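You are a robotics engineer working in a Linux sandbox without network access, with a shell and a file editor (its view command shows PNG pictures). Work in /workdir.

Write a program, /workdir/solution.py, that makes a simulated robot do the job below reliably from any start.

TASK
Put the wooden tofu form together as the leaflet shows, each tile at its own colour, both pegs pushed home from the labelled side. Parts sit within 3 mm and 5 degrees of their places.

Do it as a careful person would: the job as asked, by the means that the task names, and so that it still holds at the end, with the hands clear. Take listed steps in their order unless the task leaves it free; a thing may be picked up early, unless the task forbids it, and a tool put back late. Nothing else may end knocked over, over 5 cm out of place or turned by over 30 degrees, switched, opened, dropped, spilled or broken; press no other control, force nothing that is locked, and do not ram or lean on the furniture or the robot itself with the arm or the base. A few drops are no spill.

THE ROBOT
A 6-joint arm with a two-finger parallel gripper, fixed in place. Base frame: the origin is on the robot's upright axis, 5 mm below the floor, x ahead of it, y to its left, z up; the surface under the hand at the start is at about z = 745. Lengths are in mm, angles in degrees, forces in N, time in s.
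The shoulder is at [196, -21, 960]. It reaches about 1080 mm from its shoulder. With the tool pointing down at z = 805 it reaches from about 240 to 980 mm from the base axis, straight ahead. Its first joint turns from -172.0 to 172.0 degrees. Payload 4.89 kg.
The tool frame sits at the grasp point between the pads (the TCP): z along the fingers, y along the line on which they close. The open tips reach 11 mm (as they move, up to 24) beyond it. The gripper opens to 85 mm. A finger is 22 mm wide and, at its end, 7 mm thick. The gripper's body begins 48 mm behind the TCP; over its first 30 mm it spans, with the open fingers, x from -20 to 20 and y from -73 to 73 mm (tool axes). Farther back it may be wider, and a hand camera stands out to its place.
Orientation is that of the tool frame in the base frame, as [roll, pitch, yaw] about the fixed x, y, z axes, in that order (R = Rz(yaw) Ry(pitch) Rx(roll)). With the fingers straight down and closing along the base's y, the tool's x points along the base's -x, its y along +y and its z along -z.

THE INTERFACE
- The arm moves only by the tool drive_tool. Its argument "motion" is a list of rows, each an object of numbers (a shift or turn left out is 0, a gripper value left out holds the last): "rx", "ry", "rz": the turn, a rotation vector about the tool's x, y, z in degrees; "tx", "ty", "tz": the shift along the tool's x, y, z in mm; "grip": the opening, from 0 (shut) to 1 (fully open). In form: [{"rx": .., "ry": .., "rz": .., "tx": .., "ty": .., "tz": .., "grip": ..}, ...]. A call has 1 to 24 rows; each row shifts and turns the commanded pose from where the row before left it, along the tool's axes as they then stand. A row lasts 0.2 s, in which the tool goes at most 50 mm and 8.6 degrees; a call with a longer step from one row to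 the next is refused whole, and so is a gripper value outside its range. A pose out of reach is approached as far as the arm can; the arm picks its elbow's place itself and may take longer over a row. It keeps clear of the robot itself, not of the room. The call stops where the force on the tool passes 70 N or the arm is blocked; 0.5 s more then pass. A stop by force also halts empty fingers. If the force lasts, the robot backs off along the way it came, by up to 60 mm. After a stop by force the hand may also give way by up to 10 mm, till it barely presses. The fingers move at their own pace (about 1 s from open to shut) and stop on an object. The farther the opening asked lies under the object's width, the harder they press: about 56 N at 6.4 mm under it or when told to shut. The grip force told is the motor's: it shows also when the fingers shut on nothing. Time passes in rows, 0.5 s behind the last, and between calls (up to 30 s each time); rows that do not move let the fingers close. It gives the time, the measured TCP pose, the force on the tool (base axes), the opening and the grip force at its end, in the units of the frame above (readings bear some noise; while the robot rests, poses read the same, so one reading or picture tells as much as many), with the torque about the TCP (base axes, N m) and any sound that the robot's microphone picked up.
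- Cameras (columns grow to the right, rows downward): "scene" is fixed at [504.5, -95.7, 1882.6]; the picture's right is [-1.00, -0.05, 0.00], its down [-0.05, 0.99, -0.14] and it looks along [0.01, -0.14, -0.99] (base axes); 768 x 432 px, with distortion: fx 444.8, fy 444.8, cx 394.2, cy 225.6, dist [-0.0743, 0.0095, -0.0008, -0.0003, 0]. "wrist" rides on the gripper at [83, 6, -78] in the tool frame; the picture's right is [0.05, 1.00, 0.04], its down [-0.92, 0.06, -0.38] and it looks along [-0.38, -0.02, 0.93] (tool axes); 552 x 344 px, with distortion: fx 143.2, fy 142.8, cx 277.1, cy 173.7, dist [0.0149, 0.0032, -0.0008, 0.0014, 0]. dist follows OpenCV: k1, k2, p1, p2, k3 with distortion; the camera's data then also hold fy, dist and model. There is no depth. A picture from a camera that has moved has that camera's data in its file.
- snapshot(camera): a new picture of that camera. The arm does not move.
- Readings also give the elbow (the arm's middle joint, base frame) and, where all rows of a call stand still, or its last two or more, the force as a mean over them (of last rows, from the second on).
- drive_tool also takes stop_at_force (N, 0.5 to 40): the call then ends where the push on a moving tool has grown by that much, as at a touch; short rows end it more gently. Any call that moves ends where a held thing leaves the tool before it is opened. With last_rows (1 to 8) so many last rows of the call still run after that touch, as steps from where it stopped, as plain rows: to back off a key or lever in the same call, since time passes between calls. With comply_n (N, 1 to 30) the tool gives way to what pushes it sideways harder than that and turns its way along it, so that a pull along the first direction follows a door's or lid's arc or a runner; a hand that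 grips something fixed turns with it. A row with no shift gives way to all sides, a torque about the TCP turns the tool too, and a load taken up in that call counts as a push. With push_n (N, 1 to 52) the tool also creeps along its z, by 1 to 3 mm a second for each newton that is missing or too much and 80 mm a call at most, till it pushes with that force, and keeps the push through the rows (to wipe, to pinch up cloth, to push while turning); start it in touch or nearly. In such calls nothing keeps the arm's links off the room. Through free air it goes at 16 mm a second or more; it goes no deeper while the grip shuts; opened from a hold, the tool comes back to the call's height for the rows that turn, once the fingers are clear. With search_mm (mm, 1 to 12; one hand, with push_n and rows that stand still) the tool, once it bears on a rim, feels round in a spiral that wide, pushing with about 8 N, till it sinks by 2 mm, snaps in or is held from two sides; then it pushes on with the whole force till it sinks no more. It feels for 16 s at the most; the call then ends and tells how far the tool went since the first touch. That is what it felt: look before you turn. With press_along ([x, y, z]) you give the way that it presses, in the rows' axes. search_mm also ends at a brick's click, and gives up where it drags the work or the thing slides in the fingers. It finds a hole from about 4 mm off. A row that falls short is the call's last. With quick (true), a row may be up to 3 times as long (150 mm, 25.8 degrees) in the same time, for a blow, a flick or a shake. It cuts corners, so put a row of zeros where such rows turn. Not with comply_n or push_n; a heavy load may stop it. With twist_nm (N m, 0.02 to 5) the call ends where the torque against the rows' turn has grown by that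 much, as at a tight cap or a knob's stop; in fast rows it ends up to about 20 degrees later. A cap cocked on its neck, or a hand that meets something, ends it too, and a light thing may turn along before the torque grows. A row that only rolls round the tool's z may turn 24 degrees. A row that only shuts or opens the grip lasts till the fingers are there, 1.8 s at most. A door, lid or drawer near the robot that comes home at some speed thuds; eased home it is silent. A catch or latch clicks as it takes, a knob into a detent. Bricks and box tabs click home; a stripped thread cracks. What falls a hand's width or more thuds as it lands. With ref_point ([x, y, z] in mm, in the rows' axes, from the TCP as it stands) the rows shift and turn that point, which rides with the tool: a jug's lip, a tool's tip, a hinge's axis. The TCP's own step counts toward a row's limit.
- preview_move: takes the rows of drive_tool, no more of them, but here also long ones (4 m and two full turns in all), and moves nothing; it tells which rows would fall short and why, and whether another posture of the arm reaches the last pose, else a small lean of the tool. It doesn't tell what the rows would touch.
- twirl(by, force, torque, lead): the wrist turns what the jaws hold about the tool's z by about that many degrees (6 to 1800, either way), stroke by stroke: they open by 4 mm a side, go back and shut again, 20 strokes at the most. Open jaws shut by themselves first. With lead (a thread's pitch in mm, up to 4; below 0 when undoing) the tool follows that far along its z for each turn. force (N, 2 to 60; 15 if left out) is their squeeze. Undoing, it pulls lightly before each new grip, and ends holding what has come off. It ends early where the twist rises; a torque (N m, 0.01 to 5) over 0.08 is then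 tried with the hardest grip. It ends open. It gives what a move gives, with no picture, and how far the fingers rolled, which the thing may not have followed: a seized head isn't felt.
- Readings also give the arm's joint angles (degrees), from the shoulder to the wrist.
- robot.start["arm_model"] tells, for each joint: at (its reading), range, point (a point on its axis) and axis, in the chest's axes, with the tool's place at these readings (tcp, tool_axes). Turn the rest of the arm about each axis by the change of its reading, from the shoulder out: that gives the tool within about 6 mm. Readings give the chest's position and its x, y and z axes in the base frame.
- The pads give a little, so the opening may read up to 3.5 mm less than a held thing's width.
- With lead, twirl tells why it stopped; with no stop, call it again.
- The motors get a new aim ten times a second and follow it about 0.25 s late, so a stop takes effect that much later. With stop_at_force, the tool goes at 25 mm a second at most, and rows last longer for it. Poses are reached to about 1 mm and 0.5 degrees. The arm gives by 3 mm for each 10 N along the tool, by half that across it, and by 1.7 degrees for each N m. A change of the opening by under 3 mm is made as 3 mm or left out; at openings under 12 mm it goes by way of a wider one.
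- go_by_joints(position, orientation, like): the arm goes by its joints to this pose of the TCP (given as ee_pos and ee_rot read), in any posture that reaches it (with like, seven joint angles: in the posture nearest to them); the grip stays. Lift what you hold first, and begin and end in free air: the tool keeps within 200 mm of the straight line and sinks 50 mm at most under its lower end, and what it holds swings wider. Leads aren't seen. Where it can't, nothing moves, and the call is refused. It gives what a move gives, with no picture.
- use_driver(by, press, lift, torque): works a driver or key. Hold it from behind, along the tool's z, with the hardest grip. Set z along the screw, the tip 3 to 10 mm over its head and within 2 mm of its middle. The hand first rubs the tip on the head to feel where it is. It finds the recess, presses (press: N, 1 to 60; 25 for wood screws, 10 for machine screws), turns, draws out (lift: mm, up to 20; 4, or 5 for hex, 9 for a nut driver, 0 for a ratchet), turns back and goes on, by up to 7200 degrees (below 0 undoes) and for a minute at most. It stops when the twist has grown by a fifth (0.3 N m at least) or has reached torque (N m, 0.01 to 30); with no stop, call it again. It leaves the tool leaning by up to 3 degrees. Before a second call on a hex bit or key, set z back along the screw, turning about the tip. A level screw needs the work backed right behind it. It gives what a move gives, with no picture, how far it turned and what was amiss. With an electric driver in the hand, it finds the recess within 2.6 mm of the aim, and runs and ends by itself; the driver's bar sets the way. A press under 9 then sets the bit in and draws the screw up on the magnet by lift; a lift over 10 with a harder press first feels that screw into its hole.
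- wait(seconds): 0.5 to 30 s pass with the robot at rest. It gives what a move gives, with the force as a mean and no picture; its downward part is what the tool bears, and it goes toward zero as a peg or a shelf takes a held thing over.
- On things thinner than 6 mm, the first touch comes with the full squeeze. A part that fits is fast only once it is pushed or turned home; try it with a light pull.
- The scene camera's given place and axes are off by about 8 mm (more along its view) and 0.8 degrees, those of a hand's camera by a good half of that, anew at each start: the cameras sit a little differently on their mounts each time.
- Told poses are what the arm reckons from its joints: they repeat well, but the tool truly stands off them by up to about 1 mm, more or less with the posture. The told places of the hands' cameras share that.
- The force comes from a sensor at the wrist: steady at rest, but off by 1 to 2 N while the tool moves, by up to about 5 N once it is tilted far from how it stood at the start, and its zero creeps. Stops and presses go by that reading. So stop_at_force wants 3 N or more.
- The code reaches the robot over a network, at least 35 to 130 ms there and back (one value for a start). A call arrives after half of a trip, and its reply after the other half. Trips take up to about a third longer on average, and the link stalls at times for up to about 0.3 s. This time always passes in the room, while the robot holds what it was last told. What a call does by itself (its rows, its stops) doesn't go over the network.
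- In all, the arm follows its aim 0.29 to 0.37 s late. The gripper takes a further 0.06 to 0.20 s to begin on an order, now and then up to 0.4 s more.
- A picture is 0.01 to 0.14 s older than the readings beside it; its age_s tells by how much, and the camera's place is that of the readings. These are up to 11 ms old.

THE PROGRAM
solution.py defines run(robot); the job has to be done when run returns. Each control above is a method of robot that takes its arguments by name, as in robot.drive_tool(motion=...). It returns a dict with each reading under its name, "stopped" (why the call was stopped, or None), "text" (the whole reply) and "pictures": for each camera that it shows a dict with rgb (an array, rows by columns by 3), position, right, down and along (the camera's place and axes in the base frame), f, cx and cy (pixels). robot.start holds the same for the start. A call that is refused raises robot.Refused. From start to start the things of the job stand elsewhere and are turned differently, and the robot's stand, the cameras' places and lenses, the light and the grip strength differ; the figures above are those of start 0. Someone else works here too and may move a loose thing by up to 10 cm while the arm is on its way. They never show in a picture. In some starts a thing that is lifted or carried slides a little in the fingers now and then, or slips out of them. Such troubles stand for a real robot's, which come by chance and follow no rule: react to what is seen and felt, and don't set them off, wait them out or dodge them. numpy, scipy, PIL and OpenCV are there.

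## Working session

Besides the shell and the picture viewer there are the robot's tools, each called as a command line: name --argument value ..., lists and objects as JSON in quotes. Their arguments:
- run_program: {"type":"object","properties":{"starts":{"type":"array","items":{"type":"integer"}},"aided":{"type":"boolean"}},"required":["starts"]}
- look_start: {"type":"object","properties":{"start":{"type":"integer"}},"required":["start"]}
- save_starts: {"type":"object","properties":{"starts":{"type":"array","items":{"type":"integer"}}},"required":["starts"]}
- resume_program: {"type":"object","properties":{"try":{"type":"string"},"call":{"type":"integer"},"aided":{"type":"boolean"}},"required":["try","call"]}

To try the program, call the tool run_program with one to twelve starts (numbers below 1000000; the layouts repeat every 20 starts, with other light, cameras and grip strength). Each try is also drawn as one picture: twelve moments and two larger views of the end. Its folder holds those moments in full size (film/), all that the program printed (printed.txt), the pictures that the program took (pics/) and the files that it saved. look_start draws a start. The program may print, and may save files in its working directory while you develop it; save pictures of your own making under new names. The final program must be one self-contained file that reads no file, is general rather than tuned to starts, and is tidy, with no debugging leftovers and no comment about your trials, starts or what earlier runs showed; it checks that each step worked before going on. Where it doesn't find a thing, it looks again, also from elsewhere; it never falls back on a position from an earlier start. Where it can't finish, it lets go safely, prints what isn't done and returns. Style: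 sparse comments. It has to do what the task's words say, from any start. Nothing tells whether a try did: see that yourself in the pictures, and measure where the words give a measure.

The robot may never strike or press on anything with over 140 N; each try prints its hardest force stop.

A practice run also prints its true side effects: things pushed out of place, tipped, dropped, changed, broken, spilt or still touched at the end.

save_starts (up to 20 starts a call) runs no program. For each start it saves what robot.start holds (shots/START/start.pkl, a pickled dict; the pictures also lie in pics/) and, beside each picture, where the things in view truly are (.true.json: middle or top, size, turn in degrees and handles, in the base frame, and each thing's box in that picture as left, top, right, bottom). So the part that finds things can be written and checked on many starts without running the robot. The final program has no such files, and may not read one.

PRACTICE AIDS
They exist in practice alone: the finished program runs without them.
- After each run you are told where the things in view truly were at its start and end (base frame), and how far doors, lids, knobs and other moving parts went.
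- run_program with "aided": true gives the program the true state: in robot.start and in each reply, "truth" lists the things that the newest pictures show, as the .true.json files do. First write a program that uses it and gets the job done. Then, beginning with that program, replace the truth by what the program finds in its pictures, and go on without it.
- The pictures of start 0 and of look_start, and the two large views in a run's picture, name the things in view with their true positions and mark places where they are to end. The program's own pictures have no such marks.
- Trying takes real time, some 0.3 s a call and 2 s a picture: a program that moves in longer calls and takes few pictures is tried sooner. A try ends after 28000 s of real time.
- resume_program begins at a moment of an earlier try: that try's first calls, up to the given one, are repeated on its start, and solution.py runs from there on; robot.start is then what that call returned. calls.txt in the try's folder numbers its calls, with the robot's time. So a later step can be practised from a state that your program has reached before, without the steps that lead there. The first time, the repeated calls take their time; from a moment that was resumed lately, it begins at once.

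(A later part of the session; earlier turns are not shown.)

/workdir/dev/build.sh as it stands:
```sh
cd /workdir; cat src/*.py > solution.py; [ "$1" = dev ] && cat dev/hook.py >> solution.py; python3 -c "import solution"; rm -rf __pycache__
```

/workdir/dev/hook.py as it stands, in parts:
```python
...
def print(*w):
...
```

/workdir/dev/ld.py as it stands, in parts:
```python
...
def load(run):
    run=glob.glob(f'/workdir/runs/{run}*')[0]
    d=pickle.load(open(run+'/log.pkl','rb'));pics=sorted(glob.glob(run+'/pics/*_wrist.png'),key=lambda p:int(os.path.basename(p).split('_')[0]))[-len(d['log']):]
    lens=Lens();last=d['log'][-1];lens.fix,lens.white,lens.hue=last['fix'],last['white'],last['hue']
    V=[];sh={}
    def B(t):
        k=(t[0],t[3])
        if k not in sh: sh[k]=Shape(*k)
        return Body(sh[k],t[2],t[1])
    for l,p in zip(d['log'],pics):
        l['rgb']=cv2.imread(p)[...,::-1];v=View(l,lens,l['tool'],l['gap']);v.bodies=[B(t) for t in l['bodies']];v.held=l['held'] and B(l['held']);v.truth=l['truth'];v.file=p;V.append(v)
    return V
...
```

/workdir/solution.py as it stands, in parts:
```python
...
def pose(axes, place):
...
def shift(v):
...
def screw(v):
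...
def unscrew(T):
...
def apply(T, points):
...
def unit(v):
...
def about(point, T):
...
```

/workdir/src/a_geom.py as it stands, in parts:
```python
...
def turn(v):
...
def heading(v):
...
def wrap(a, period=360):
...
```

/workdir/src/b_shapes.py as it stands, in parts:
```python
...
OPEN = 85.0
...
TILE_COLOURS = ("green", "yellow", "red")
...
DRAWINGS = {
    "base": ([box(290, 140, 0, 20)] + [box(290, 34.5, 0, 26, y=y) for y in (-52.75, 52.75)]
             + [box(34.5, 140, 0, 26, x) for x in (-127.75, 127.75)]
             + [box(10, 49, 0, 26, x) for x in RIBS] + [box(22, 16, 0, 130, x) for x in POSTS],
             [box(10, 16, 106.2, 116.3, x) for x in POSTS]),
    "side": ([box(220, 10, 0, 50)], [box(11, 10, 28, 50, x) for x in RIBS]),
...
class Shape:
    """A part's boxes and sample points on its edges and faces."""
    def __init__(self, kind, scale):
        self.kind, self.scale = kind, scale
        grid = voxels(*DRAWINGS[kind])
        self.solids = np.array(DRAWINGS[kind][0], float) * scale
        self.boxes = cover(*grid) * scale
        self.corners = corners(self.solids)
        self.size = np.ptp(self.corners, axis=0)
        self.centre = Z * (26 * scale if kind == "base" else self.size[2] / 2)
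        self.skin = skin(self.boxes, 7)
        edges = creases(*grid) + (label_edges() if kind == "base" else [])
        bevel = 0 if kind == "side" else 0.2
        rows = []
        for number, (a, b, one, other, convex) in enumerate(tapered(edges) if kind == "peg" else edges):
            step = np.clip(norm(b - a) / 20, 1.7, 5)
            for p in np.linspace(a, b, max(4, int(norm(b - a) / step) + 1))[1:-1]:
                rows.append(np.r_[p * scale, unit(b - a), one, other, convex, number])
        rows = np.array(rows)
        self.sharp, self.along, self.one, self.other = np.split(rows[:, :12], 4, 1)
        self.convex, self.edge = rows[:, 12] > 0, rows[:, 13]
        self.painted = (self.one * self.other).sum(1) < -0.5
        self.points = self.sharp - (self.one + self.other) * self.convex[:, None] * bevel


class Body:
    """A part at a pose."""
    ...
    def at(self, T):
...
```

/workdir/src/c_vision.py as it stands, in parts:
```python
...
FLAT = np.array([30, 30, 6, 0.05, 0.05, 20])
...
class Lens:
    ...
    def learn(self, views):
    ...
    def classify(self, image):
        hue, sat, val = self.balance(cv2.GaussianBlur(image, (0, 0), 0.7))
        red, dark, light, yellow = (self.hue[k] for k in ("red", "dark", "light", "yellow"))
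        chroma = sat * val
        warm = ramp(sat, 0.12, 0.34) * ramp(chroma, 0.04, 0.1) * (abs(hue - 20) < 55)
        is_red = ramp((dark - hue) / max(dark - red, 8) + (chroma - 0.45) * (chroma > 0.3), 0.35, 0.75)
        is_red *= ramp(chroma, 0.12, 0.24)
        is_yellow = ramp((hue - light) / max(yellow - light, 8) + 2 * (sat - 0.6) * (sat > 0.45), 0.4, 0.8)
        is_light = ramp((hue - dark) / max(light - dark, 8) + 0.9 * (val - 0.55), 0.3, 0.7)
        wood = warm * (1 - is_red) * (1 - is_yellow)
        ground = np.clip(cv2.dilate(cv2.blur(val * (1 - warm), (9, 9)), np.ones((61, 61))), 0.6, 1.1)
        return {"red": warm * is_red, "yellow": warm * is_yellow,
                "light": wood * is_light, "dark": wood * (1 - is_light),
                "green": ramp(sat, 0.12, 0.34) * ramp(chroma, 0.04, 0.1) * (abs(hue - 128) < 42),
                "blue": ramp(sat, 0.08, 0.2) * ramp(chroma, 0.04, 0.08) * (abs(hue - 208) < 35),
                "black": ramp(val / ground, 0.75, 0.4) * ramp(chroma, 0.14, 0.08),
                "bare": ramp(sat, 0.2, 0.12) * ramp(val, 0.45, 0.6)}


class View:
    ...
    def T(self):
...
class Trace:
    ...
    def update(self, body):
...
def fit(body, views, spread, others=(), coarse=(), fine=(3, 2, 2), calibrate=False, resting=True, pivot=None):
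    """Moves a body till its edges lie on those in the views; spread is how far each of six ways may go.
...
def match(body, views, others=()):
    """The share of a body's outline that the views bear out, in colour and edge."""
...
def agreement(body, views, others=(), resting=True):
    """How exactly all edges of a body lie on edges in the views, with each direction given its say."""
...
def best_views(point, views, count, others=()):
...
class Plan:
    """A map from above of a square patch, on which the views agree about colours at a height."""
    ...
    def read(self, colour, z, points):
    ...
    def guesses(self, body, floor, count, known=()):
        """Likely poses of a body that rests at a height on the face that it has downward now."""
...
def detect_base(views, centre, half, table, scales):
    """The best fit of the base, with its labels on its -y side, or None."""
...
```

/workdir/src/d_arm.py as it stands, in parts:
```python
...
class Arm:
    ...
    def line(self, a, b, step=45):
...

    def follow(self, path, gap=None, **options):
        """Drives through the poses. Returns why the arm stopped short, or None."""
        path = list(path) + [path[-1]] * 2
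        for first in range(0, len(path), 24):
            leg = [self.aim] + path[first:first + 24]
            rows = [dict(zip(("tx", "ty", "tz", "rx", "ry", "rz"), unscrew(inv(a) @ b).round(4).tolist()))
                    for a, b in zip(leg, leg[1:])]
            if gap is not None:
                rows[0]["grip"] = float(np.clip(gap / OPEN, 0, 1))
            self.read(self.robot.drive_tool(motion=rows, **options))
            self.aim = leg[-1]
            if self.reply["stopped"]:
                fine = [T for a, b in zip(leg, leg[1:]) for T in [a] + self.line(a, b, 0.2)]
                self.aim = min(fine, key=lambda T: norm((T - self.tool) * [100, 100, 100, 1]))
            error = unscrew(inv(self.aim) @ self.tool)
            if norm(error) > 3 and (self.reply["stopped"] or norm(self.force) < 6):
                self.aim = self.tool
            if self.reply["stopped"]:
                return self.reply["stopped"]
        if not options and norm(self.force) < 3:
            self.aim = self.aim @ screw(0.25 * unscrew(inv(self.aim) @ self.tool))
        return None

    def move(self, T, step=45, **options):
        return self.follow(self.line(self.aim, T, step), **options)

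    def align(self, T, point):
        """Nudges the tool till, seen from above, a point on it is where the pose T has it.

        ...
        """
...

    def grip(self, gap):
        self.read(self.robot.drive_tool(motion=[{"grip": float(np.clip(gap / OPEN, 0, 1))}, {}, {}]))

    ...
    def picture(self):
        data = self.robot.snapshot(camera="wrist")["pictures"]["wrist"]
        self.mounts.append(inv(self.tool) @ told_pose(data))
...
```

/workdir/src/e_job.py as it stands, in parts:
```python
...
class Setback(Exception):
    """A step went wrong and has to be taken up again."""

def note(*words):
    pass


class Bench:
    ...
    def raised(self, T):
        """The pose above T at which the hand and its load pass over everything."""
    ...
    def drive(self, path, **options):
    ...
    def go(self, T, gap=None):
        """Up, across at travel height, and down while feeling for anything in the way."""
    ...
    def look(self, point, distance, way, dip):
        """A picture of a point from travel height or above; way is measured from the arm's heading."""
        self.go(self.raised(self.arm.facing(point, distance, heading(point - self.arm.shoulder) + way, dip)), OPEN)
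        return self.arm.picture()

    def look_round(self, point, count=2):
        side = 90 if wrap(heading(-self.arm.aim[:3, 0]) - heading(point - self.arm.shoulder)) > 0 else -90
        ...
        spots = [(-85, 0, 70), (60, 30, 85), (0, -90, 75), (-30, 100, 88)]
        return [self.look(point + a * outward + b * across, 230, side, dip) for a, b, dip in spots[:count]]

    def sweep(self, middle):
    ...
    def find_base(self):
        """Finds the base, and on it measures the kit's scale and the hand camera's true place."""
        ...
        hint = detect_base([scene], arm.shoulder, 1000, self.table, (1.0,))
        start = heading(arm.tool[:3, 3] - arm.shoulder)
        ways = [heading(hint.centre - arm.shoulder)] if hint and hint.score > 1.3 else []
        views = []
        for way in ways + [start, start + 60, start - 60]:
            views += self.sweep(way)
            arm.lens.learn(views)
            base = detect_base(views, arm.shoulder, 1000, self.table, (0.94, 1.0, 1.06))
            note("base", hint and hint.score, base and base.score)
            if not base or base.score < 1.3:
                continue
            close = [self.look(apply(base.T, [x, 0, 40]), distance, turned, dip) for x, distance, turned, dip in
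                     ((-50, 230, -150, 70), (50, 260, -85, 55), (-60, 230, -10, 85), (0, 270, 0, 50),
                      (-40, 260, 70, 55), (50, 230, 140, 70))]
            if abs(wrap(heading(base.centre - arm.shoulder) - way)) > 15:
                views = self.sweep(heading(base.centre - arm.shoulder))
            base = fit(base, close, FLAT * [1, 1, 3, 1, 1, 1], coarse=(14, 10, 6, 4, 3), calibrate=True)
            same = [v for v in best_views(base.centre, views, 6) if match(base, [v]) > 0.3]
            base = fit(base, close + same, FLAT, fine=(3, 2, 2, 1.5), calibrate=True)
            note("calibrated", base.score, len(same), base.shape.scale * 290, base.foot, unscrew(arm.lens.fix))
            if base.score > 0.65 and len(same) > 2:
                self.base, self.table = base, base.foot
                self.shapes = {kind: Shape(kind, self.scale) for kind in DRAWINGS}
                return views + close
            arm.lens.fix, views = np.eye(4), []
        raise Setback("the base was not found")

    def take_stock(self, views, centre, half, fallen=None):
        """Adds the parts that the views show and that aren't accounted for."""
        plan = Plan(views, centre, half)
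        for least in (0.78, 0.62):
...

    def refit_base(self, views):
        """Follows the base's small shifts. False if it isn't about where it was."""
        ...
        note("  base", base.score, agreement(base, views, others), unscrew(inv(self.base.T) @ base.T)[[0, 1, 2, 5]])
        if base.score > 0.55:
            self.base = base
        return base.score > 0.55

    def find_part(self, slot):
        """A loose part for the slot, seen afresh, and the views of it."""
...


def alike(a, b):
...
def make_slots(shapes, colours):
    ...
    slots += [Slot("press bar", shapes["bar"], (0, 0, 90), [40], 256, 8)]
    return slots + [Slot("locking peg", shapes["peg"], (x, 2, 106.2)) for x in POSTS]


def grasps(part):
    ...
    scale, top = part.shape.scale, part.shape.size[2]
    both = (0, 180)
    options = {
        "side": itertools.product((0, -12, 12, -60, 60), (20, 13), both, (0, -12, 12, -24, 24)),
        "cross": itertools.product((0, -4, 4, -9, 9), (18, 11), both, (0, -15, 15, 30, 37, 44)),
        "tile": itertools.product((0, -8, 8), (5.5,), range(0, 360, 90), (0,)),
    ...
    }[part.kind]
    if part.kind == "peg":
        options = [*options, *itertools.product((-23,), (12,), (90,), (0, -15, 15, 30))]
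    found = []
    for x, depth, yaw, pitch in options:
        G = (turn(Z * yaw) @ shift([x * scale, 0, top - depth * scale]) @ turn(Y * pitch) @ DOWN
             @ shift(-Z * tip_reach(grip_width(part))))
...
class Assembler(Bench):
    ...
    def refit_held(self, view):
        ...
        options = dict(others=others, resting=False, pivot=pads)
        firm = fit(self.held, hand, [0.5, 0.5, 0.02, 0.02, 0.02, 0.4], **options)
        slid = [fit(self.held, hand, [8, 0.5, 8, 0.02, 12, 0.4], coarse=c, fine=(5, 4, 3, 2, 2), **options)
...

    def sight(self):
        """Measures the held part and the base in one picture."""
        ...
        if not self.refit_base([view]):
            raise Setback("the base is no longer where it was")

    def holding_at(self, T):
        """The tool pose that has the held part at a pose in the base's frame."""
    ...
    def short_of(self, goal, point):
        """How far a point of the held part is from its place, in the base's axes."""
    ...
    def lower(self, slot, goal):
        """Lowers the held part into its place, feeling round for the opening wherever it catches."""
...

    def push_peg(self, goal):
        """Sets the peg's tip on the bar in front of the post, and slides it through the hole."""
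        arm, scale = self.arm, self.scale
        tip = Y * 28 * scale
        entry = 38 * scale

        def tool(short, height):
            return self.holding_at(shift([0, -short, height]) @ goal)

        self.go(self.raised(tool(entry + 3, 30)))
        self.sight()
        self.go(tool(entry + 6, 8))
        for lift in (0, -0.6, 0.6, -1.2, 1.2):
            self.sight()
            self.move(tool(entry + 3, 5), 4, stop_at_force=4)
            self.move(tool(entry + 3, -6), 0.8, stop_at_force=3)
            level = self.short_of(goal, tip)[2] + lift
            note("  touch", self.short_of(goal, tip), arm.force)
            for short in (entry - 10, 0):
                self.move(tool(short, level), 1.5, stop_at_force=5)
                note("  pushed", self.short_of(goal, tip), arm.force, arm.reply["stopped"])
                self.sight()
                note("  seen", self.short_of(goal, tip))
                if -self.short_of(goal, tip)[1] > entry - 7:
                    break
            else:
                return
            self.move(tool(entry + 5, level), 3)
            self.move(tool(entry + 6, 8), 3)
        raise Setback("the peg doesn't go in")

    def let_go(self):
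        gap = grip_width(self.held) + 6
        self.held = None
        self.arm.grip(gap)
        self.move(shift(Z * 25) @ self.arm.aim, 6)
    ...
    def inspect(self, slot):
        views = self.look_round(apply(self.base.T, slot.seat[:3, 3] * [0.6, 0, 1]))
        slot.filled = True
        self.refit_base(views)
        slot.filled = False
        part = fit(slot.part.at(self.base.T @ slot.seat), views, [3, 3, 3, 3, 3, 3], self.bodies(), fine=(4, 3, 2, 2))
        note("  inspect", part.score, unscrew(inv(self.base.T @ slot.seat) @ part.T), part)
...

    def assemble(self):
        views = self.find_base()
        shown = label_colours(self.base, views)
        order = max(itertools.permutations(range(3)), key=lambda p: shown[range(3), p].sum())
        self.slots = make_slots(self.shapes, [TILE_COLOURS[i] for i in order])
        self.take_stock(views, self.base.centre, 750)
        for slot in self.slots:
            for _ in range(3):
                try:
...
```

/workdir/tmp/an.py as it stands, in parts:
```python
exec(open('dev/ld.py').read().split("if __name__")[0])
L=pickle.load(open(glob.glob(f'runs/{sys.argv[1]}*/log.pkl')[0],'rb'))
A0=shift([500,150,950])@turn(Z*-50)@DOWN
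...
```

```bash
cd /workdir && python3 - <<'E'
p='src/b_shapes.py';s=open(p).read()
s=s.replace('''        bevel = 0 if kind == "side" else 0.2
''','''        bevel = {"side": 0, "bar": 0.05, "tile": 0.3, "block": 0.3}.get(kind, 0.2)
''')
open(p,'w').write(s)
p='src/c_vision.py';s=open(p).read()
s=s.replace('''        return {"red": warm * is_red, "yellow": warm * is_yellow,''','''        return {"warm": warm, "red": warm * is_red, "yellow": warm * is_yellow,''')
open(p,'w').write(s)
p='src/d_arm.py';s=open(p).read()
a=s.index('    def follow');b=s.index('    def move(')
s=s[:a]+'''    def follow(self, path, gap=None, **options):
        """Drives through the poses. Returns why the arm stopped short, or None."""
        path = list(path) + [path[-1]]
        while path:
            path[:1] = self.line(self.aim, path[0], 48)
            leg, path = [self.aim] + path[:24], path[24:]
            rows = [dict(zip(("tx", "ty", "tz", "rx", "ry", "rz"), unscrew(inv(a) @ b).round(4).tolist()))
                    for a, b in zip(leg, leg[1:])]
            if gap is not None:
                rows[0]["grip"] = float(np.clip(gap / OPEN, 0, 1))
            self.read(self.robot.drive_tool(motion=rows, **options))
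            stopped = self.reply["stopped"]
            self.aim = leg[-1]
            if stopped:
                fine = [T for a, b in zip(leg, leg[1:]) for T in [a] + self.line(a, b, 0.4)]
                self.aim = min(fine, key=lambda T: norm((T - self.tool) * [100, 100, 100, 1]))
                self.aim = pose(self.aim[:3, :3], self.tool[:3, 3])
            if norm(unscrew(inv(self.aim) @ self.tool)) > 3 and (stopped or norm(self.force) < 6):
                self.aim = self.tool
            if stopped:
                return stopped
        if not options and norm(self.force) < 3:
            self.aim = self.aim @ screw(0.25 * unscrew(inv(self.aim) @ self.tool))
        return None

'''+s[b:]
a=s.index('    def align');b=s.index('    def grip(')
s=s[:a]+'''    def align(self, T, point, way=-Z):
        """Nudges the tool till, seen along way, a point on it is where the pose T has it.

        The arm goes in steps of about 1 mm and half a degree, so the last fraction is made up by leaning.
        """
        across = np.eye(3) - np.outer(way, way)
        for n in range(6):
            error = across @ (apply(self.tool, point) - apply(T, point))
            turned = unscrew(self.tool @ inv(T))[3:]
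            lean = 0.5 * unit(np.cross(error, way))
            if abs(turned @ way) > 0.32:
                nudge = np.r_[0, 0, 0, -way * (turned @ way)]
            elif norm(error) < 0.22 + 0.05 * n:
                break
            elif norm(error) < 0.55 and norm(across @ turned + lean) < 0.85:
                nudge = np.r_[0, 0, 0, lean]
            else:
                nudge = -np.r_[error, 0.4 * across @ turned]
            self.aim = about(T[:3, 3], screw(-nudge)) @ self.aim
            self.move(T, stop_at_force=8)

'''+s[b:]
open(p,'w').write(s)
p='src/e_job.py';s=open(p).read()
s=s.replace('''"cross": itertools.product((0, -4, 4, -9, 9), (18, 11), both, (0, -15, 15, 30, 37, 44)),''','''"cross": itertools.product((0, stub), (22, 13), both, (0, -15, 15)),''')
s=s.replace('''    both = (0, 180)
''','''    both, stub = (0, 180), 35 + 14 / scale
''')
s=s.replace('(x, 2, 106.2))','(x, 2, 106.6))')
a=s.index('        firm = fit(');b=s.index('    def sight')
s=s[:a]+'''        fine = (5, 4, 3, 2, 2)
        fits = {fit(self.held, hand, [0.5, 0.5, 0.02, 0.02, 0.02, 0.4], **options): 0.15,
                fit(self.held, hand, [0.5, 0.5, 5, 0.02, 0.3, 0.4], coarse=(6,), fine=fine, **options): 0.09}
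        fits.update({fit(self.held, hand, [8, 0.5, 8, 0.02, 12, 0.4], coarse=coarse, fine=fine, **options): 0
                     for coarse in ((8, 5), (24, 16, 10, 6))})
        was = self.held
        self.held = max(fits, key=lambda b: agreement(b, hand, others, False) + fits[b])
        note("  held", list(fits).index(self.held), *[w for b in fits for w in ("|", agreement(b, hand, others, False), unscrew(about(-pads, b.T @ inv(was.T)))[[0, 1, 2, 4, 5]])])

'''+s[b:]
a=s.index('    def push_peg');b=s.index('    def let_go')
s=s[:a]+'''    def push_peg(self, goal):
        """Takes the height of the peg's tip by touching the post's top, and pushes it through the hole."""
        arm, scale = self.arm, self.scale
        tip, entry, top = Y * 26 * scale, 38 * scale, 130 * scale - goal[2, 3]

        def tool(short, height):
            return self.holding_at(shift([0, -short, height]) @ goal)

        for _ in range(3):
            self.go(self.raised(tool(entry + 15, top)))
            self.sight()
            self.go(tool(entry - 12, top + 8))
            if not self.move(tool(entry - 12, top - 7), 0.8, stop_at_force=3):
                continue
            note("  touch", self.short_of(goal, tip)[2] - top, arm.force)
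            self.held.T = shift(arm.tool[2, :3] * (top - self.short_of(goal, tip)[2])) @ self.held.T
            self.drive([tool(entry - 12, top + 4), tool(entry + 4, top + 4)])
            for lift in (0, 0.5, -0.5, 1, -1):
                self.move(tool(entry + 4, lift), 4, stop_at_force=6)
                self.sight()
                arm.align(tool(entry + 3, lift), apply(self.held.T, tip), self.base.T[:3, 1])
                note("  aligned", self.short_of(goal, tip))
                for short in (entry - 12, 10, -1.5):
                    self.move(tool(short, lift), 1.5, stop_at_force=4 if short > 10 else 7)
                    note("  pushed", self.short_of(goal, tip), arm.force, bool(arm.reply["stopped"]))
                    self.sight()
                    note("  seen", self.short_of(goal, tip))
                    if -self.short_of(goal, tip)[1] > entry - 8:
                        break
                else:
                    return
            self.move(tool(entry + 5, 1), 4)
        raise Setback("the peg doesn't go in")

'''+s[b:]
open(p,'w').write(s)
E
cat >> dev/hook.py <<'E'
RESUME = None
if RESUME:
    def _assemble(self):
        l = pickle.loads(RESUME[0])
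        L = self.arm.lens; L.fix, L.white, L.hue = l['fix'], l['white'], l['hue']
        sc = l['bodies'][0][3]
        self.shapes = {k: Shape(k, sc) for k in DRAWINGS}
        B = [Body(self.shapes[k], T, c) for k, c, T, _ in l['bodies']]
        self.base = B[0]; self.table = self.base.foot
        self.slots = make_slots(self.shapes, TILE_COLOURS)
        n = 0
        for s in self.slots:
            s.filled = any(alike(b, s.part) and norm(b.T[:3, 3] - (self.base.T @ s.seat)[:3, 3]) < 4 for b in B[1:]); n += s.filled
        self.loose = B[1 + n:]
        if l['held']: self.held = Body(self.shapes[l['held'][0]], l['held'][2], l['held'][1])
    Assembler.survey = _assemble
E
python3 - <<'E'
p='/workdir/src/e_job.py';s=open(p).read()
s=s.replace('''    def assemble(self):
        views = self.find_base()''','''    def survey(self):
        views = self.find_base()''').replace('''        for slot in self.slots:
            for _ in range(3):''','''
    def assemble(self):
        self.survey()
        for slot in [s for s in self.slots if not s.filled]:
            for _ in range(3):''')
open(p,'w').write(s)
E
cat > dev/resume.py <<'E'
# usage: resume.py RUN PICTURE_INDEX : builds dev solution that takes its state from that picture; prints the call number
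import sys,pickle,glob,os
os.system('sh /workdir/dev/build.sh dev')
run=glob.glob(f'/workdir/runs/{sys.argv[1]}*')[0];d=pickle.load(open(run+'/log.pkl','rb'));i=int(sys.argv[2])
pics=sorted(glob.glob(run+'/pics/*_wrist.png'),key=lambda p:int(os.path.basename(p).split('_')[0]))[-len(d['log']):]
l={k:d['log'][i][k] for k in ('fix','white','hue','bodies','held')}
s=open('/workdir/solution.py').read().replace('RESUME = None','RESUME = '+repr((pickle.dumps(l),)))
open('/workdir/solution.py','w').write(s+''.join(open(f).read() for f in sys.argv[3:]))
print(os.path.basename(run),[c for c in open(run+'/calls.txt') if 'snapshot' in c][i-len(d['log'])])
E
python3 dev/resume.py 011_start16 124; grep -n "p12[3-5] " runs/011_start16/notes.txt | cut -c1-80
```

```text
011_start16 641 1235.9 s snapshot

257:1232s p123   base 0.80 0.82 [ 0.09 0.05 -0.18 0.01]
258:1232s p123   inspect 0.98 [ 0.56 -0.48 -0.5 0.8 -0.05 -0.02] [vs truth [-0.5
259:1232s p123 locking peg
260:1238s p125   seen 1.00 0.00 7.25 [ 0.21 -0.4 -1.78 -0. 0. -0.36]
261:1238s p125   plan 3.75 31.84 [ -0. -29.03 29.34] 15.00
```

```bash
cd /workdir && python3 - <<'E'
p='src/e_job.py';s=open(p).read()
a=s.index('        start = heading(arm.tool');b=s.index('    def take_stock')
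s=s[:a]+'''        start = heading(arm.tool[:3, 3] - arm.shoulder)
        ways = [heading(hint.centre - arm.shoulder)] if hint and hint.score > 1.3 else []
        ways += [start + 50, start, start + 100, start - 50] * 2
        for _ in range(8):
            way = ways.pop(0)
            views = self.sweep(way)
            arm.lens.learn(views)
            base = detect_base(views, arm.shoulder, 1000, self.table, (0.94, 1.0, 1.06))
            note("base", way - start, hint and hint.score, base and base.score)
            if not base or base.score < 1.3:
                continue
            ways.insert(0, heading(base.centre - arm.shoulder))
            close = [self.look(apply(base.T, [x, 0, 40]), distance, turned, dip) for x, distance, turned, dip in
                     ((-50, 230, -150, 70), (50, 260, -85, 55), (-60, 230, -10, 85), (0, 270, 0, 50),
                      (-40, 260, 70, 55), (50, 230, 140, 70))]
            if abs(wrap(ways[0] - way)) > 15:
                views = self.sweep(ways[0])
            base = fit(base, close, FLAT * [1, 1, 3, 1, 1, 1], coarse=(14, 10, 6, 4, 3), calibrate=True)
            far = [v for v in best_views(base.centre, views, 6) if match(base, [v]) > 0.3]
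            base = fit(base, close + far, FLAT, fine=(3, 2, 2, 1.5), calibrate=True)
            note("calibrated", base.score, len(far), base.shape.scale * 290, base.foot, unscrew(arm.lens.fix), ways[0] - start)
            if base.score > 0.7 and len(far) > 2 and match(base, close[-1:]) > 0.6:
                self.base, self.table = base, base.foot
                self.shapes = {kind: Shape(kind, self.scale) for kind in DRAWINGS}
                return views + close
            arm.lens.fix = np.eye(4)
        raise Setback("the base was not found")

'''+s[b:]
s=s.replace('''    def find_part(self, slot):''','''    def find_base_again(self):
        """Looks for a base that has been moved, with whatever is on it."""
        old = self.base
        for distance in (300, 360, 260):
            views = self.look_round(old.centre, 4, distance)
            plan = Plan(views, old.centre, 330, cell=4.0)
            for colour in ("warm", "dark"):
                for guess in plan.guesses(Body(old.shape, np.eye(4), colour), self.table, 3):
                    flipped = guess.T[:3, 0] @ old.T[:3, 0] < 0
                    self.base = old.at(guess.T @ turn(Z * 180 * flipped))
                    self.refit_base(views)
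                    if self.refit_base(views):
                        return
        self.base = old
        raise Setback("the base was not found again")

    def find_part(self, slot):''')
s=s.replace('def look_round(self, point, count=2):','def look_round(self, point, count=2, distance=230):').replace('b * across, 230, side, dip)','b * across, distance, side, dip)')
s=s.replace('''+ way, dip)), OPEN)
''','''+ way, dip)),
                None if self.held else OPEN)
''')
s=s.replace('''        if base.score > 0.55:
            self.base = base
        return base.score > 0.55
''','''        found = base.score > 0.55 and agreement(base, views, others) > 0.52
        if found:
            self.base = base
        return found
''')
s=s.replace('''            raise Setback("the base is no longer where it was")''','''            raise BaseMoved("the base is no longer where it was")''')
s=s.replace('''def note(*words):''','''class BaseMoved(Setback):
    pass


def note(*words):''')
s=s.replace('''        if part.kind == "peg":
            self.push_peg(goal)
        else:
            self.lower(slot, goal)
''','''        for _ in range(3):
            try:
                if part.kind == "peg":
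                    self.push_peg(goal)
                else:
                    self.lower(slot, goal)
                break
            except BaseMoved:
                self.find_base_again()
        else:
            raise Setback("the base can't be made out")
''')
s=s.replace('''        slot.filled = True
        self.refit_base(views)
''','''        slot.filled = True
        if not self.refit_base(views):
            self.find_base_again()
''')
open(p,'w').write(s)
E
cat > tmp/t.py <<'E'
exec(open('dev/ld.py').read().split("if __name__")[0])
import json
for n in range(0,40,3):
    s=pickle.load(open(f'shots/{n}/start.pkl','rb'));t=json.load(open(glob.glob(f'shots/{n}/pics/*scene*.true.json')[0]))
    t=t if isinstance(t,list) else t['things']
    b=[x for x in t if 'base' in x['name']]
    sh=np.array(s['arm_model']['point'][0])+s['chest position']
    print(n,round(heading(s['ee_pos']-sh)),b and round(heading(b[0]['centre']-sh)),end='; ')
E
python3 tmp/t.py; sh dev/build.sh dev
```

```text
0 -82 -27; 3 -73 -27; 6 3 -9; 9 -17 -29; 12 -69 -25; 15 -21 -16; 18 -5 -2; 21 1 -45; 24 -78 -34; 27 -84 -44; 30 -76 -28; 33 -26 -31; 36 -68 -23; 39 -75 -31; 
```

```bash
cd /workdir && python3 - <<'E'
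p='src/e_job.py';s=open(p).read()
s=s.replace('''        start = heading(arm.tool[:3, 3] - arm.shoulder)
''','').replace('[start + 50, start, start + 100, start - 50] * 2','[0, -70, 70] * 3').replace('way - start','way').replace('ways[0] - start','ways[0]')
open(p,'w').write(s)
E
sh dev/build.sh dev
```

```text
(no output)
```

run_program --starts '[1,2,3,5,6,7,8,9,11,35]' --aided true

```text
start 1: the program ran to its end; ended at 393 s after 225 calls; force stops 0; side effects: mould side1 is still touched; mould side0 is still touched; picture: runs/012_start1/film.png
truly, at the start (base frame, mm): mould base middle [487.0, -431.0, 807.0], turned -44.0 degrees; mould side middle [338.0, -632.0, 777.0], turned 50.0 degrees; mould side middle [303.0, -602.0, 777.0], turned 50.0 degrees; green pattern tile middle [122.0, -542.0, 752.0], turned -157.0 degrees; press block middle [430.0, -653.0, 773.0], turned -143.0 degrees; yellow pattern tile middle [760.0, 3.0, 767.0], turned 9.0 degrees; press block middle [735.0, -78.0, 781.0], turned -118.0 degrees; red pattern tile middle [197.0, -424.0, 752.0], turned 67.0 degrees; press block middle [659.0, -126.0, 781.0], turned -83.0 degrees; cross board middle [842.0, -126.0, 774.0], turned 39.0 degrees; cross board middle [816.0, -94.0, 774.0], turned 64.0 degrees; cross board middle [741.0, -208.0, 774.0], turned 39.0 degrees; cross board middle [715.0, -176.0, 774.0], turned 39.0 degrees; press bar middle [245.0, -564.0, 761.0], turned 59.0 degrees; locking peg middle [690.0, 45.0, 755.0], turned -86.0 degrees; locking peg middle [555.0, -159.0, 755.0], turned -57.0 degrees
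truly, at the end (base frame, mm): mould base middle [486.0, -432.0, 807.0], turned -44.0 degrees; mould side middle [462.0, -457.0, 789.0], turned 136.0 degrees; mould side middle [505.0, -412.0, 788.0], turned 136.0 degrees; green pattern tile middle [446.0, -393.0, 771.0], turned 46.0 degrees; press block middle [430.0, -653.0, 773.0], turned -143.0 degrees; yellow pattern tile middle [760.0, 3.0, 767.0], turned 9.0 degrees; press block middle [735.0, -78.0, 781.0], turned -118.0 degrees; red pattern tile middle [538.0, -481.0, 775.0], turned -134.0 degrees; press block middle [659.0, -126.0, 781.0], turned -83.0 degrees; cross board middle [842.0, -126.0, 774.0], turned 39.0 degrees; cross board middle [816.0, -94.0, 774.0], turned 64.0 degrees; cross board middle [741.0, -208.0, 774.0], turned 39.0 degrees; cross board middle [715.0, -176.0, 774.0], turned 39.0 degrees; press bar middle [245.0, -564.0, 761.0], turned 59.0 degrees; locking peg middle [690.0, 45.0, 755.0], turned -86.0 degrees; locking peg middle [555.0, -159.0, 755.0], turned -57.0 degrees
red tile: the part slipped out of the fingers
red tile: the fingers met something beside the part
red tile: the fingers met something beside the part
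filled 3 real 301 cpu 19

start 2: the program ran to its end; ended at 519 s after 282 calls; force stops 0; side effects: none; picture: runs/012_start2/film.png
truly, at the start (base frame, mm): mould base middle [714.0, -309.0, 805.0], turned -139.0 degrees; mould side middle [973.0, -70.0, 771.0], turned 52.0 degrees; mould side middle [907.0, -31.0, 771.0], turned 48.0 degrees; green pattern tile middle [274.0, -546.0, 749.0], turned 99.0 degrees; press block middle [368.0, -362.0, 767.0], turned 31.0 degrees; yellow pattern tile middle [469.0, -347.0, 756.0], turned -120.0 degrees; press block middle [445.0, -503.0, 775.0], turned -81.0 degrees; red pattern tile middle [392.0, -446.0, 760.0], turned -133.0 degrees; press block middle [389.0, -577.0, 775.0], turned 124.0 degrees; cross board middle [579.0, -519.0, 768.0], turned -134.0 degrees; cross board middle [544.0, -487.0, 768.0], turned 47.0 degrees; cross board middle [478.0, -627.0, 768.0], turned 47.0 degrees; cross board middle [444.0, -594.0, 768.0], turned 47.0 degrees; press bar middle [905.0, 24.0, 753.0], turned 48.0 degrees; locking peg middle [907.0, 158.0, 754.0], turned 114.0 degrees; locking peg middle [786.0, -2.0, 754.0], turned 45.0 degrees
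truly, at the end (base frame, mm): mould base middle [714.0, -309.0, 805.0], turned -139.0 degrees; mould side middle [693.0, -285.0, 784.0], turned -139.0 degrees; mould side middle [734.0, -333.0, 784.0], turned 41.0 degrees; green pattern tile middle [762.0, -267.0, 764.0], turned 41.0 degrees; press block middle [368.0, -362.0, 767.0], turned 31.0 degrees; yellow pattern tile middle [714.0, -309.0, 764.0], turned 131.0 degrees; press block middle [445.0, -503.0, 775.0], turned -81.0 degrees; red pattern tile middle [665.0, -350.0, 764.0], turned -139.0 degrees; press block middle [389.0, -577.0, 775.0], turned 124.0 degrees; cross board middle [579.0, -519.0, 768.0], turned -134.0 degrees; cross board middle [544.0, -487.0, 768.0], turned 47.0 degrees; cross board middle [737.0, -288.0, 787.0], turned -49.0 degrees; cross board middle [444.0, -594.0, 768.0], turned 47.0 degrees; press bar middle [905.0, 24.0, 753.0], turned 48.0 degrees; locking peg middle [907.0, 158.0, 754.0], turned 114.0 degrees; locking peg middle [786.0, -2.0, 754.0], turned 45.0 degrees
cross board: there is no room to take the part
cross board: there is no room to take the part
cross board: there is no room to take the part
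filled 6 real 399 cpu 29

start 3: the program ran to its end; ended at 712 s after 383 calls; force stops 0; side effects: none; picture: runs/012_start3/film.png
truly, at the start (base frame, mm): mould base middle [676.0, -311.0, 802.0], turned -140.0 degrees; mould side middle [853.0, -41.0, 770.0], turned 44.0 degrees; mould side middle [819.0, -6.0, 770.0], turned 44.0 degrees; green pattern tile middle [253.0, -490.0, 744.0], turned 106.0 degrees; press block middle [474.0, -313.0, 766.0], turned -121.0 degrees; yellow pattern tile middle [412.0, -277.0, 744.0], turned 49.0 degrees; press block middle [424.0, -515.0, 774.0], turned 121.0 degrees; red pattern tile middle [321.0, -407.0, 744.0], turned -45.0 degrees; press block middle [375.0, -564.0, 774.0], turned -38.0 degrees; cross board middle [544.0, -522.0, 768.0], turned 32.0 degrees; cross board middle [504.0, -506.0, 768.0], turned 45.0 degrees; cross board middle [438.0, -632.0, 768.0], turned 45.0 degrees; cross board middle [429.0, -600.0, 768.0], turned 36.0 degrees; press bar middle [814.0, 73.0, 754.0], turned -150.0 degrees; locking peg middle [765.0, 139.0, 755.0], turned 33.0 degrees; locking peg middle [604.0, -93.0, 747.0], turned 152.0 degrees
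truly, at the end (base frame, mm): mould base middle [677.0, -311.0, 802.0], turned -140.0 degrees; mould side middle [695.0, -334.0, 782.0], turned 40.0 degrees; mould side middle [658.0, -289.0, 782.0], turned 40.0 degrees; green pattern tile middle [721.0, -273.0, 764.0], turned 40.0 degrees; press block middle [474.0, -313.0, 766.0], turned -121.0 degrees; yellow pattern tile middle [677.0, -311.0, 764.0], turned -140.0 degrees; press block middle [424.0, -515.0, 774.0], turned 121.0 degrees; red pattern tile middle [632.0, -349.0, 764.0], turned -140.0 degrees; press block middle [375.0, -564.0, 774.0], turned -38.0 degrees; cross board middle [699.0, -292.0, 785.0], turned -50.0 degrees; cross board middle [654.0, -330.0, 785.0], turned -50.0 degrees; cross board middle [743.0, -255.0, 785.0], turned -50.0 degrees; cross board middle [424.0, -591.0, 763.0], turned 27.0 degrees; press bar middle [814.0, 73.0, 754.0], turned -150.0 degrees; locking peg middle [765.0, 139.0, 755.0], turned 33.0 degrees; locking peg middle [604.0, -93.0, 747.0], turned 152.0 degrees
cross board: the fingers met something beside the part
cross board: there is no room to take the part
cross board: there is no room to take the part
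cross board: there is no room to take the part
filled 8 real 555 cpu 27

start 5: the program ran to its end; ended at 1097 s after 599 calls; force stops 0; side effects: none; picture: runs/012_start5/film.png
truly, at the start (base frame, mm): mould base middle [630.0, -126.0, 815.0], turned -12.0 degrees; mould side middle [803.0, 153.0, 781.0], turned -121.0 degrees; mould side middle [770.0, 166.0, 781.0], turned 59.0 degrees; green pattern tile middle [218.0, -345.0, 753.0], turned 56.0 degrees; press block middle [347.0, -547.0, 777.0], turned 164.0 degrees; yellow pattern tile middle [328.0, -157.0, 753.0], turned 76.0 degrees; press block middle [377.0, -356.0, 785.0], turned 172.0 degrees; red pattern tile middle [275.0, -250.0, 753.0], turned -43.0 degrees; press block middle [343.0, -423.0, 785.0], turned -21.0 degrees; cross board middle [520.0, -344.0, 778.0], turned 60.0 degrees; cross board middle [480.0, -321.0, 778.0], turned 61.0 degrees; cross board middle [448.0, -470.0, 778.0], turned 60.0 degrees; cross board middle [408.0, -447.0, 778.0], turned 60.0 degrees; press bar middle [699.0, 198.0, 764.0], turned 60.0 degrees; locking peg middle [727.0, 346.0, 765.0], turned -179.0 degrees; locking peg middle [576.0, 228.0, 757.0], turned 136.0 degrees
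truly, at the end (base frame, mm): mould base middle [635.0, -93.0, 815.0], turned -17.0 degrees; mould side middle [625.0, -123.0, 794.0], turned -17.0 degrees; mould side middle [644.0, -63.0, 794.0], turned -17.0 degrees; press block middle [635.0, -93.0, 810.0], turned -17.0 degrees; press block middle [693.0, -112.0, 810.0], turned -17.0 degrees; press block middle [574.0, -74.0, 810.0], turned 163.0 degrees; cross board middle [664.0, -103.0, 797.0], turned -108.0 degrees; cross board middle [605.0, -84.0, 797.0], turned -107.0 degrees; cross board middle [723.0, -121.0, 797.0], turned -108.0 degrees; cross board middle [545.0, -65.0, 797.0], turned -107.0 degrees; press bar middle [635.0, -93.0, 848.0], turned 162.0 degrees; locking peg middle [757.0, -142.0, 866.0], turned -20.0 degrees; locking peg middle [503.0, -74.0, 867.0], turned -13.0 degrees; mould leaflet middle [900.0, -296.0, 880.0], turned -132.0 degrees
green tile: the part is no longer where it was
filled 15 real 937 cpu 29

start 6: the program ran to its end; ended at 617 s after 411 calls; force stops 0; side effects: mould chilli is still touched; picture: runs/012_start6/film.png
truly, at the start (base frame, mm): mould base middle [743.0, -113.0, 798.0], turned -32.0 degrees; mould side middle [958.0, 105.0, 768.0], turned 62.0 degrees; mould side middle [916.0, 128.0, 768.0], turned 62.0 degrees; green pattern tile middle [448.0, -450.0, 757.0], turned -119.0 degrees; press block middle [405.0, -356.0, 764.0], turned -130.0 degrees; yellow pattern tile middle [547.0, -173.0, 742.0], turned 60.0 degrees; press block middle [571.0, -376.0, 771.0], turned -47.0 degrees; red pattern tile middle [484.0, -250.0, 742.0], turned -177.0 degrees; press block middle [512.0, -470.0, 771.0], turned 135.0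 degrees; cross board middle [670.0, -402.0, 765.0], turned 61.0 degrees; cross board middle [640.0, -368.0, 765.0], turned 61.0 degrees; cross board middle [604.0, -520.0, 765.0], turned 61.0 degrees; cross board middle [566.0, -499.0, 765.0], turned 61.0 degrees; press bar middle [865.0, 155.0, 751.0], turned -126.0 degrees; locking peg middle [847.0, 263.0, 752.0], turned -79.0 degrees; locking peg middle [746.0, 185.0, 744.0], turned 144.0 degrees
truly, at the end (base frame, mm): mould base middle [743.0, -113.0, 798.0], turned -32.0 degrees; mould side middle [730.0, -133.0, 779.0], turned 148.0 degrees; mould side middle [759.0, -88.0, 779.0], turned -32.0 degrees; green pattern tile middle [694.0, -81.0, 761.0], turned 148.0 degrees; press block middle [405.0, -356.0, 764.0], turned -130.0 degrees; yellow pattern tile middle [547.0, -173.0, 742.0], turned 60.0 degrees; press block middle [571.0, -376.0, 771.0], turned -47.0 degrees; red pattern tile middle [779.0, -137.0, 811.0], turned 58.0 degrees; press block middle [512.0, -470.0, 771.0], turned 135.0 degrees; cross board middle [670.0, -402.0, 765.0], turned 61.0 degrees; cross board middle [640.0, -368.0, 765.0], turned 61.0 degrees; cross board middle [604.0, -520.0, 765.0], turned 61.0 degrees; cross board middle [566.0, -499.0, 765.0], turned 61.0 degrees; press bar middle [865.0, 155.0, 751.0], turned -126.0 degrees; locking peg middle [847.0, 263.0, 752.0], turned -79.0 degrees; locking peg middle [746.0, 185.0, 744.0], turned 144.0 degrees
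red tile: the part slipped out of the fingers
red tile: the part doesn't go in
filled 3 real 554 cpu 19

start 7: the program ran to its end; ended at 1176 s after 681 calls; force stops 0; side effects: mould peg0 is still touched; picture: runs/012_start7/film.png
truly, at the start (base frame, mm): mould base middle [487.0, -411.0, 807.0], turned 130.0 degrees; mould side middle [751.0, -275.0, 773.0], turned 35.0 degrees; mould side middle [720.0, -231.0, 773.0], turned 35.0 degrees; green pattern tile middle [28.0, -544.0, 749.0], turned -90.0 degrees; press block middle [467.0, -672.0, 768.0], turned -141.0 degrees; yellow pattern tile middle [109.0, -457.0, 744.0], turned 17.0 degrees; press block middle [186.0, -594.0, 777.0], turned 172.0 degrees; red pattern tile middle [140.0, -535.0, 761.0], turned -148.0 degrees; press block middle [82.0, -635.0, 777.0], turned 10.0 degrees; cross board middle [301.0, -655.0, 770.0], turned 32.0 degrees; cross board middle [276.0, -615.0, 770.0], turned -172.0 degrees; cross board middle [176.0, -733.0, 770.0], turned 32.0 degrees; cross board middle [176.0, -700.0, 770.0], turned 30.0 degrees; press bar middle [684.0, -179.0, 755.0], turned -158.0 degrees; locking peg middle [761.0, -37.0, 756.0], turned 37.0 degrees; locking peg middle [622.0, -138.0, 756.0], turned -71.0 degrees
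truly, at the end (base frame, mm): mould base middle [405.0, -415.0, 807.0], turned 128.0 degrees; mould side middle [380.0, -435.0, 785.0], turned -52.0 degrees; mould side middle [430.0, -396.0, 785.0], turned -52.0 degrees; press block middle [443.0, -465.0, 802.0], turned -142.0 degrees; press block middle [365.0, -367.0, 802.0], turned -141.0 degrees; press block middle [404.0, -416.0, 802.0], turned 38.0 degrees; cross board middle [424.0, -440.0, 789.0], turned -142.0 degrees; cross board middle [385.0, -391.0, 789.0], turned 38.0 degrees; cross board middle [463.0, -490.0, 789.0], turned 38.0 degrees; cross board middle [346.0, -341.0, 789.0], turned 38.0 degrees; press bar middle [405.0, -416.0, 841.0], turned 128.0 degrees; locking peg middle [523.0, -494.0, 860.0], turned 128.0 degrees; locking peg middle [622.0, -138.0, 756.0], turned -71.0 degrees; mould leaflet middle [641.0, -756.0, 871.0], turned -146.0 degrees; mould bar board middle [699.0, -201.0, 749.0], turned -145.0 degrees; mould tile board middle [186.0, -611.0, 749.0], turned -147.0 degrees
green tile: the fingers met something beside the part
green tile: the fingers didn't close on the part
locking peg: the peg doesn't go in
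filled 13 real 1010 cpu 34

start 8: the program ran to its end; ended at 1153 s after 586 calls; force stops 0; side effects: none; picture: runs/012_start8/film.png
truly, at the start (base frame, mm): mould base middle [505.0, -424.0, 801.0], turned -154.0 degrees; mould side middle [780.0, -274.0, 771.0], turned 30.0 degrees; mould side middle [757.0, -233.0, 771.0], turned 30.0 degrees; green pattern tile middle [10.0, -612.0, 746.0], turned 64.0 degrees; press block middle [383.0, -288.0, 767.0], turned -76.0 degrees; yellow pattern tile middle [230.0, -485.0, 761.0], turned 16.0 degrees; press block middle [181.0, -601.0, 775.0], turned 150.0 degrees; red pattern tile middle [102.0, -460.0, 746.0], turned -164.0 degrees; press block middle [112.0, -643.0, 775.0], turned 42.0 degrees; cross board middle [287.0, -615.0, 768.0], turned 39.0 degrees; cross board middle [274.0, -595.0, 768.0], turned 36.0 degrees; cross board middle [192.0, -706.0, 768.0], turned 36.0 degrees; cross board middle [168.0, -672.0, 768.0], turned 36.0 degrees; press bar middle [736.0, -205.0, 755.0], turned 30.0 degrees; locking peg middle [642.0, -93.0, 749.0], turned -14.0 degrees; locking peg middle [652.0, -163.0, 756.0], turned -31.0 degrees
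truly, at the end (base frame, mm): mould base middle [506.0, -425.0, 801.0], turned -154.0 degrees; mould side middle [518.0, -451.0, 782.0], turned 26.0 degrees; mould side middle [494.0, -400.0, 782.0], turned 26.0 degrees; press block middle [557.0, -401.0, 797.0], turned -155.0 degrees; press block middle [506.0, -426.0, 797.0], turned 26.0 degrees; press block middle [455.0, -450.0, 797.0], turned -64.0 degrees; cross board middle [582.0, -389.0, 785.0], turned 116.0 degrees; cross board middle [430.0, -462.0, 785.0], turned -65.0 degrees; cross board middle [531.0, -414.0, 785.0], turned -64.0 degrees; cross board middle [481.0, -438.0, 785.0], turned -64.0 degrees; press bar middle [506.0, -426.0, 831.0], turned -155.0 degrees; locking peg middle [615.0, -375.0, 848.0], turned -154.0 degrees; locking peg middle [399.0, -478.0, 848.0], turned -155.0 degrees; mould leaflet middle [594.0, -747.0, 873.0], turned -136.0 degrees; mould tile board middle [194.0, -595.0, 750.0], turned -144.0 degrees
press bar: the part is no longer where it was
filled 15 real 908 cpu 30

start 9: the program ran to its end; ended at 1095 s after 577 calls; force stops 0; side effects: none; picture: runs/012_start9/film.png
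truly, at the start (base frame, mm): mould base middle [675.0, -335.0, 806.0], turned -135.0 degrees; mould side middle [921.0, -126.0, 775.0], turned 45.0 degrees; mould side middle [899.0, -105.0, 775.0], turned 44.0 degrees; green pattern tile middle [179.0, -528.0, 749.0], turned 64.0 degrees; press block middle [693.0, -514.0, 771.0], turned 32.0 degrees; yellow pattern tile middle [366.0, -349.0, 749.0], turned 172.0 degrees; press block middle [434.0, -482.0, 779.0], turned -169.0 degrees; red pattern tile middle [301.0, -411.0, 749.0], turned 9.0 degrees; press block middle [321.0, -549.0, 779.0], turned 31.0 degrees; cross board middle [522.0, -546.0, 772.0], turned 39.0 degrees; cross board middle [495.0, -512.0, 772.0], turned 39.0 degrees; cross board middle [411.0, -638.0, 772.0], turned 40.0 degrees; cross board middle [390.0, -598.0, 772.0], turned 39.0 degrees; press bar middle [872.0, -68.0, 759.0], turned 47.0 degrees; locking peg middle [866.0, 12.0, 760.0], turned -39.0 degrees; locking peg middle [635.0, -112.0, 752.0], turned 55.0 degrees
truly, at the end (base frame, mm): mould base middle [675.0, -335.0, 806.0], turned -135.0 degrees; mould side middle [695.0, -355.0, 787.0], turned 45.0 degrees; mould side middle [654.0, -314.0, 787.0], turned 45.0 degrees; press block middle [716.0, -294.0, 802.0], turned -45.0 degrees; press block middle [675.0, -334.0, 802.0], turned 134.0 degrees; press block middle [633.0, -376.0, 802.0], turned -45.0 degrees; cross board middle [695.0, -314.0, 790.0], turned -45.0 degrees; cross board middle [613.0, -396.0, 790.0], turned -45.0 degrees; cross board middle [654.0, -355.0, 790.0], turned -45.0 degrees; cross board middle [737.0, -273.0, 790.0], turned -45.0 degrees; press bar middle [675.0, -335.0, 838.0],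 turned 45.0 degrees; locking peg middle [587.0, -422.0, 855.0], turned -136.0 degrees; locking peg middle [764.0, -249.0, 854.0], turned -135.0 degrees; mould leaflet middle [832.0, -647.0, 876.0], turned -142.0 degrees; mould tile board middle [412.0, -518.0, 753.0], turned -141.0 degrees
filled 15 real 855 cpu 26

start 11: the program ran to its end; ended at 704 s after 360 calls; force stops 0; side effects: none; picture: runs/012_start11/film.png
truly, at the start (base frame, mm): mould base middle [576.0, -410.0, 794.0], turned -51.0 degrees; mould side middle [857.0, -224.0, 763.0], turned 41.0 degrees; mould side middle [825.0, -187.0, 763.0], turned 41.0 degrees; green pattern tile middle [192.0, -570.0, 749.0], turned -50.0 degrees; press block middle [756.0, -389.0, 759.0], turned -157.0 degrees; yellow pattern tile middle [341.0, -416.0, 747.0], turned -64.0 degrees; press block middle [356.0, -523.0, 767.0], turned -78.0 degrees; red pattern tile middle [247.0, -484.0, 747.0], turned 117.0 degrees; press block middle [245.0, -593.0, 767.0], turned 68.0 degrees; cross board middle [436.0, -600.0, 760.0], turned 36.0 degrees; cross board middle [413.0, -547.0, 760.0], turned 48.0 degrees; cross board middle [310.0, -684.0, 760.0], turned 47.0 degrees; cross board middle [293.0, -618.0, 760.0], turned 47.0 degrees; press bar middle [801.0, -143.0, 747.0], turned 44.0 degrees; locking peg middle [854.0, 68.0, 740.0], turned -107.0 degrees; locking peg middle [686.0, -47.0, 740.0], turned -122.0 degrees
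truly, at the end (base frame, mm): mould base middle [576.0, -410.0, 794.0], turned -51.0 degrees; mould side middle [554.0, -428.0, 775.0], turned 129.0 degrees; mould side middle [599.0, -391.0, 775.0], turned -51.0 degrees; green pattern tile middle [540.0, -364.0, 756.0], turned -141.0 degrees; press block middle [756.0, -389.0, 759.0], turned -157.0 degrees; yellow pattern tile middle [577.0, -410.0, 756.0], turned 39.0 degrees; press block middle [356.0, -523.0, 767.0], turned -78.0 degrees; red pattern tile middle [613.0, -456.0, 756.0], turned 39.0 degrees; press block middle [245.0, -593.0, 767.0], turned 68.0 degrees; cross board middle [436.0, -600.0, 760.0], turned 36.0 degrees; cross board middle [521.0, -341.0, 778.0], turned -141.0 degrees; cross board middle [595.0, -432.0, 778.0], turned -141.0 degrees; cross board middle [558.0, -387.0, 778.0], turned -141.0 degrees; press bar middle [801.0, -143.0, 747.0], turned 44.0 degrees; locking peg middle [854.0, 68.0, 740.0], turned -107.0 degrees; locking peg middle [686.0, -47.0, 740.0], turned -122.0 degrees
cross board: there is no room to take the part
cross board: there is no room to take the part
cross board: there is no room to take the part
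filled 8 real 560 cpu 29

start 35: the program ran to its end; ended at 1305 s after 733 calls; force stops 0; side effects: none; picture: runs/012_start35/film.png
truly, at the start (base frame, mm): mould base middle [594.0, -158.0, 812.0], turned 125.0 degrees; mould side middle [439.0, -452.0, 781.0], turned 48.0 degrees; mould side middle [403.0, -420.0, 781.0], turned 48.0 degrees; green pattern tile middle [150.0, -407.0, 755.0], turned 143.0 degrees; press block middle [176.0, -523.0, 777.0], turned 149.0 degrees; yellow pattern tile middle [383.0, -252.0, 762.0], turned 112.0 degrees; press block middle [760.0, 131.0, 784.0], turned 62.0 degrees; red pattern tile middle [253.0, -306.0, 755.0], turned 136.0 degrees; press block middle [703.0, 28.0, 784.0], turned 133.0 degrees; cross board middle [867.0, 92.0, 778.0], turned 58.0 degrees; cross board middle [831.0, 115.0, 778.0], turned 58.0 degrees; cross board middle [795.0, -22.0, 778.0], turned 58.0 degrees; cross board middle [758.0, 1.0, 778.0], turned 58.0 degrees; press bar middle [369.0, -378.0, 764.0], turned 53.0 degrees; locking peg middle [728.0, 239.0, 766.0], turned -85.0 degrees; locking peg middle [561.0, 80.0, 758.0], turned 33.0 degrees
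truly, at the end (base frame, mm): mould base middle [508.0, -137.0, 812.0], turned 115.0 degrees; mould side middle [534.0, -125.0, 792.0], turned 115.0 degrees; mould side middle [481.0, -149.0, 792.0], turned -65.0 degrees; press block middle [533.0, -190.0, 808.0], turned 25.0 degrees; press block middle [484.0, -84.0, 808.0], turned -155.0 degrees; press block middle [507.0, -137.0, 808.0], turned -65.0 degrees; cross board middle [471.0, -58.0, 795.0], turned 25.0 degrees; cross board middle [544.0, -216.0, 795.0], turned 25.0 degrees; cross board middle [520.0, -163.0, 795.0], turned 25.0 degrees; cross board middle [495.0, -111.0, 795.0], turned 25.0 degrees; press bar middle [508.0, -137.0, 843.0], turned 115.0 degrees; locking peg middle [456.0, -24.0, 860.0], turned 115.0 degrees; locking peg middle [558.0, -250.0, 860.0], turned 115.0 degrees; mould bar board middle [378.0, -397.0, 759.0], turned -132.0 degrees; mould tile board middle [754.0, 84.0, 759.0], turned -122.0 degrees
yellow tile: the part slipped out of the fingers
yellow tile: the part slipped out of the fingers
filled 15 real 1061 cpu 42
```

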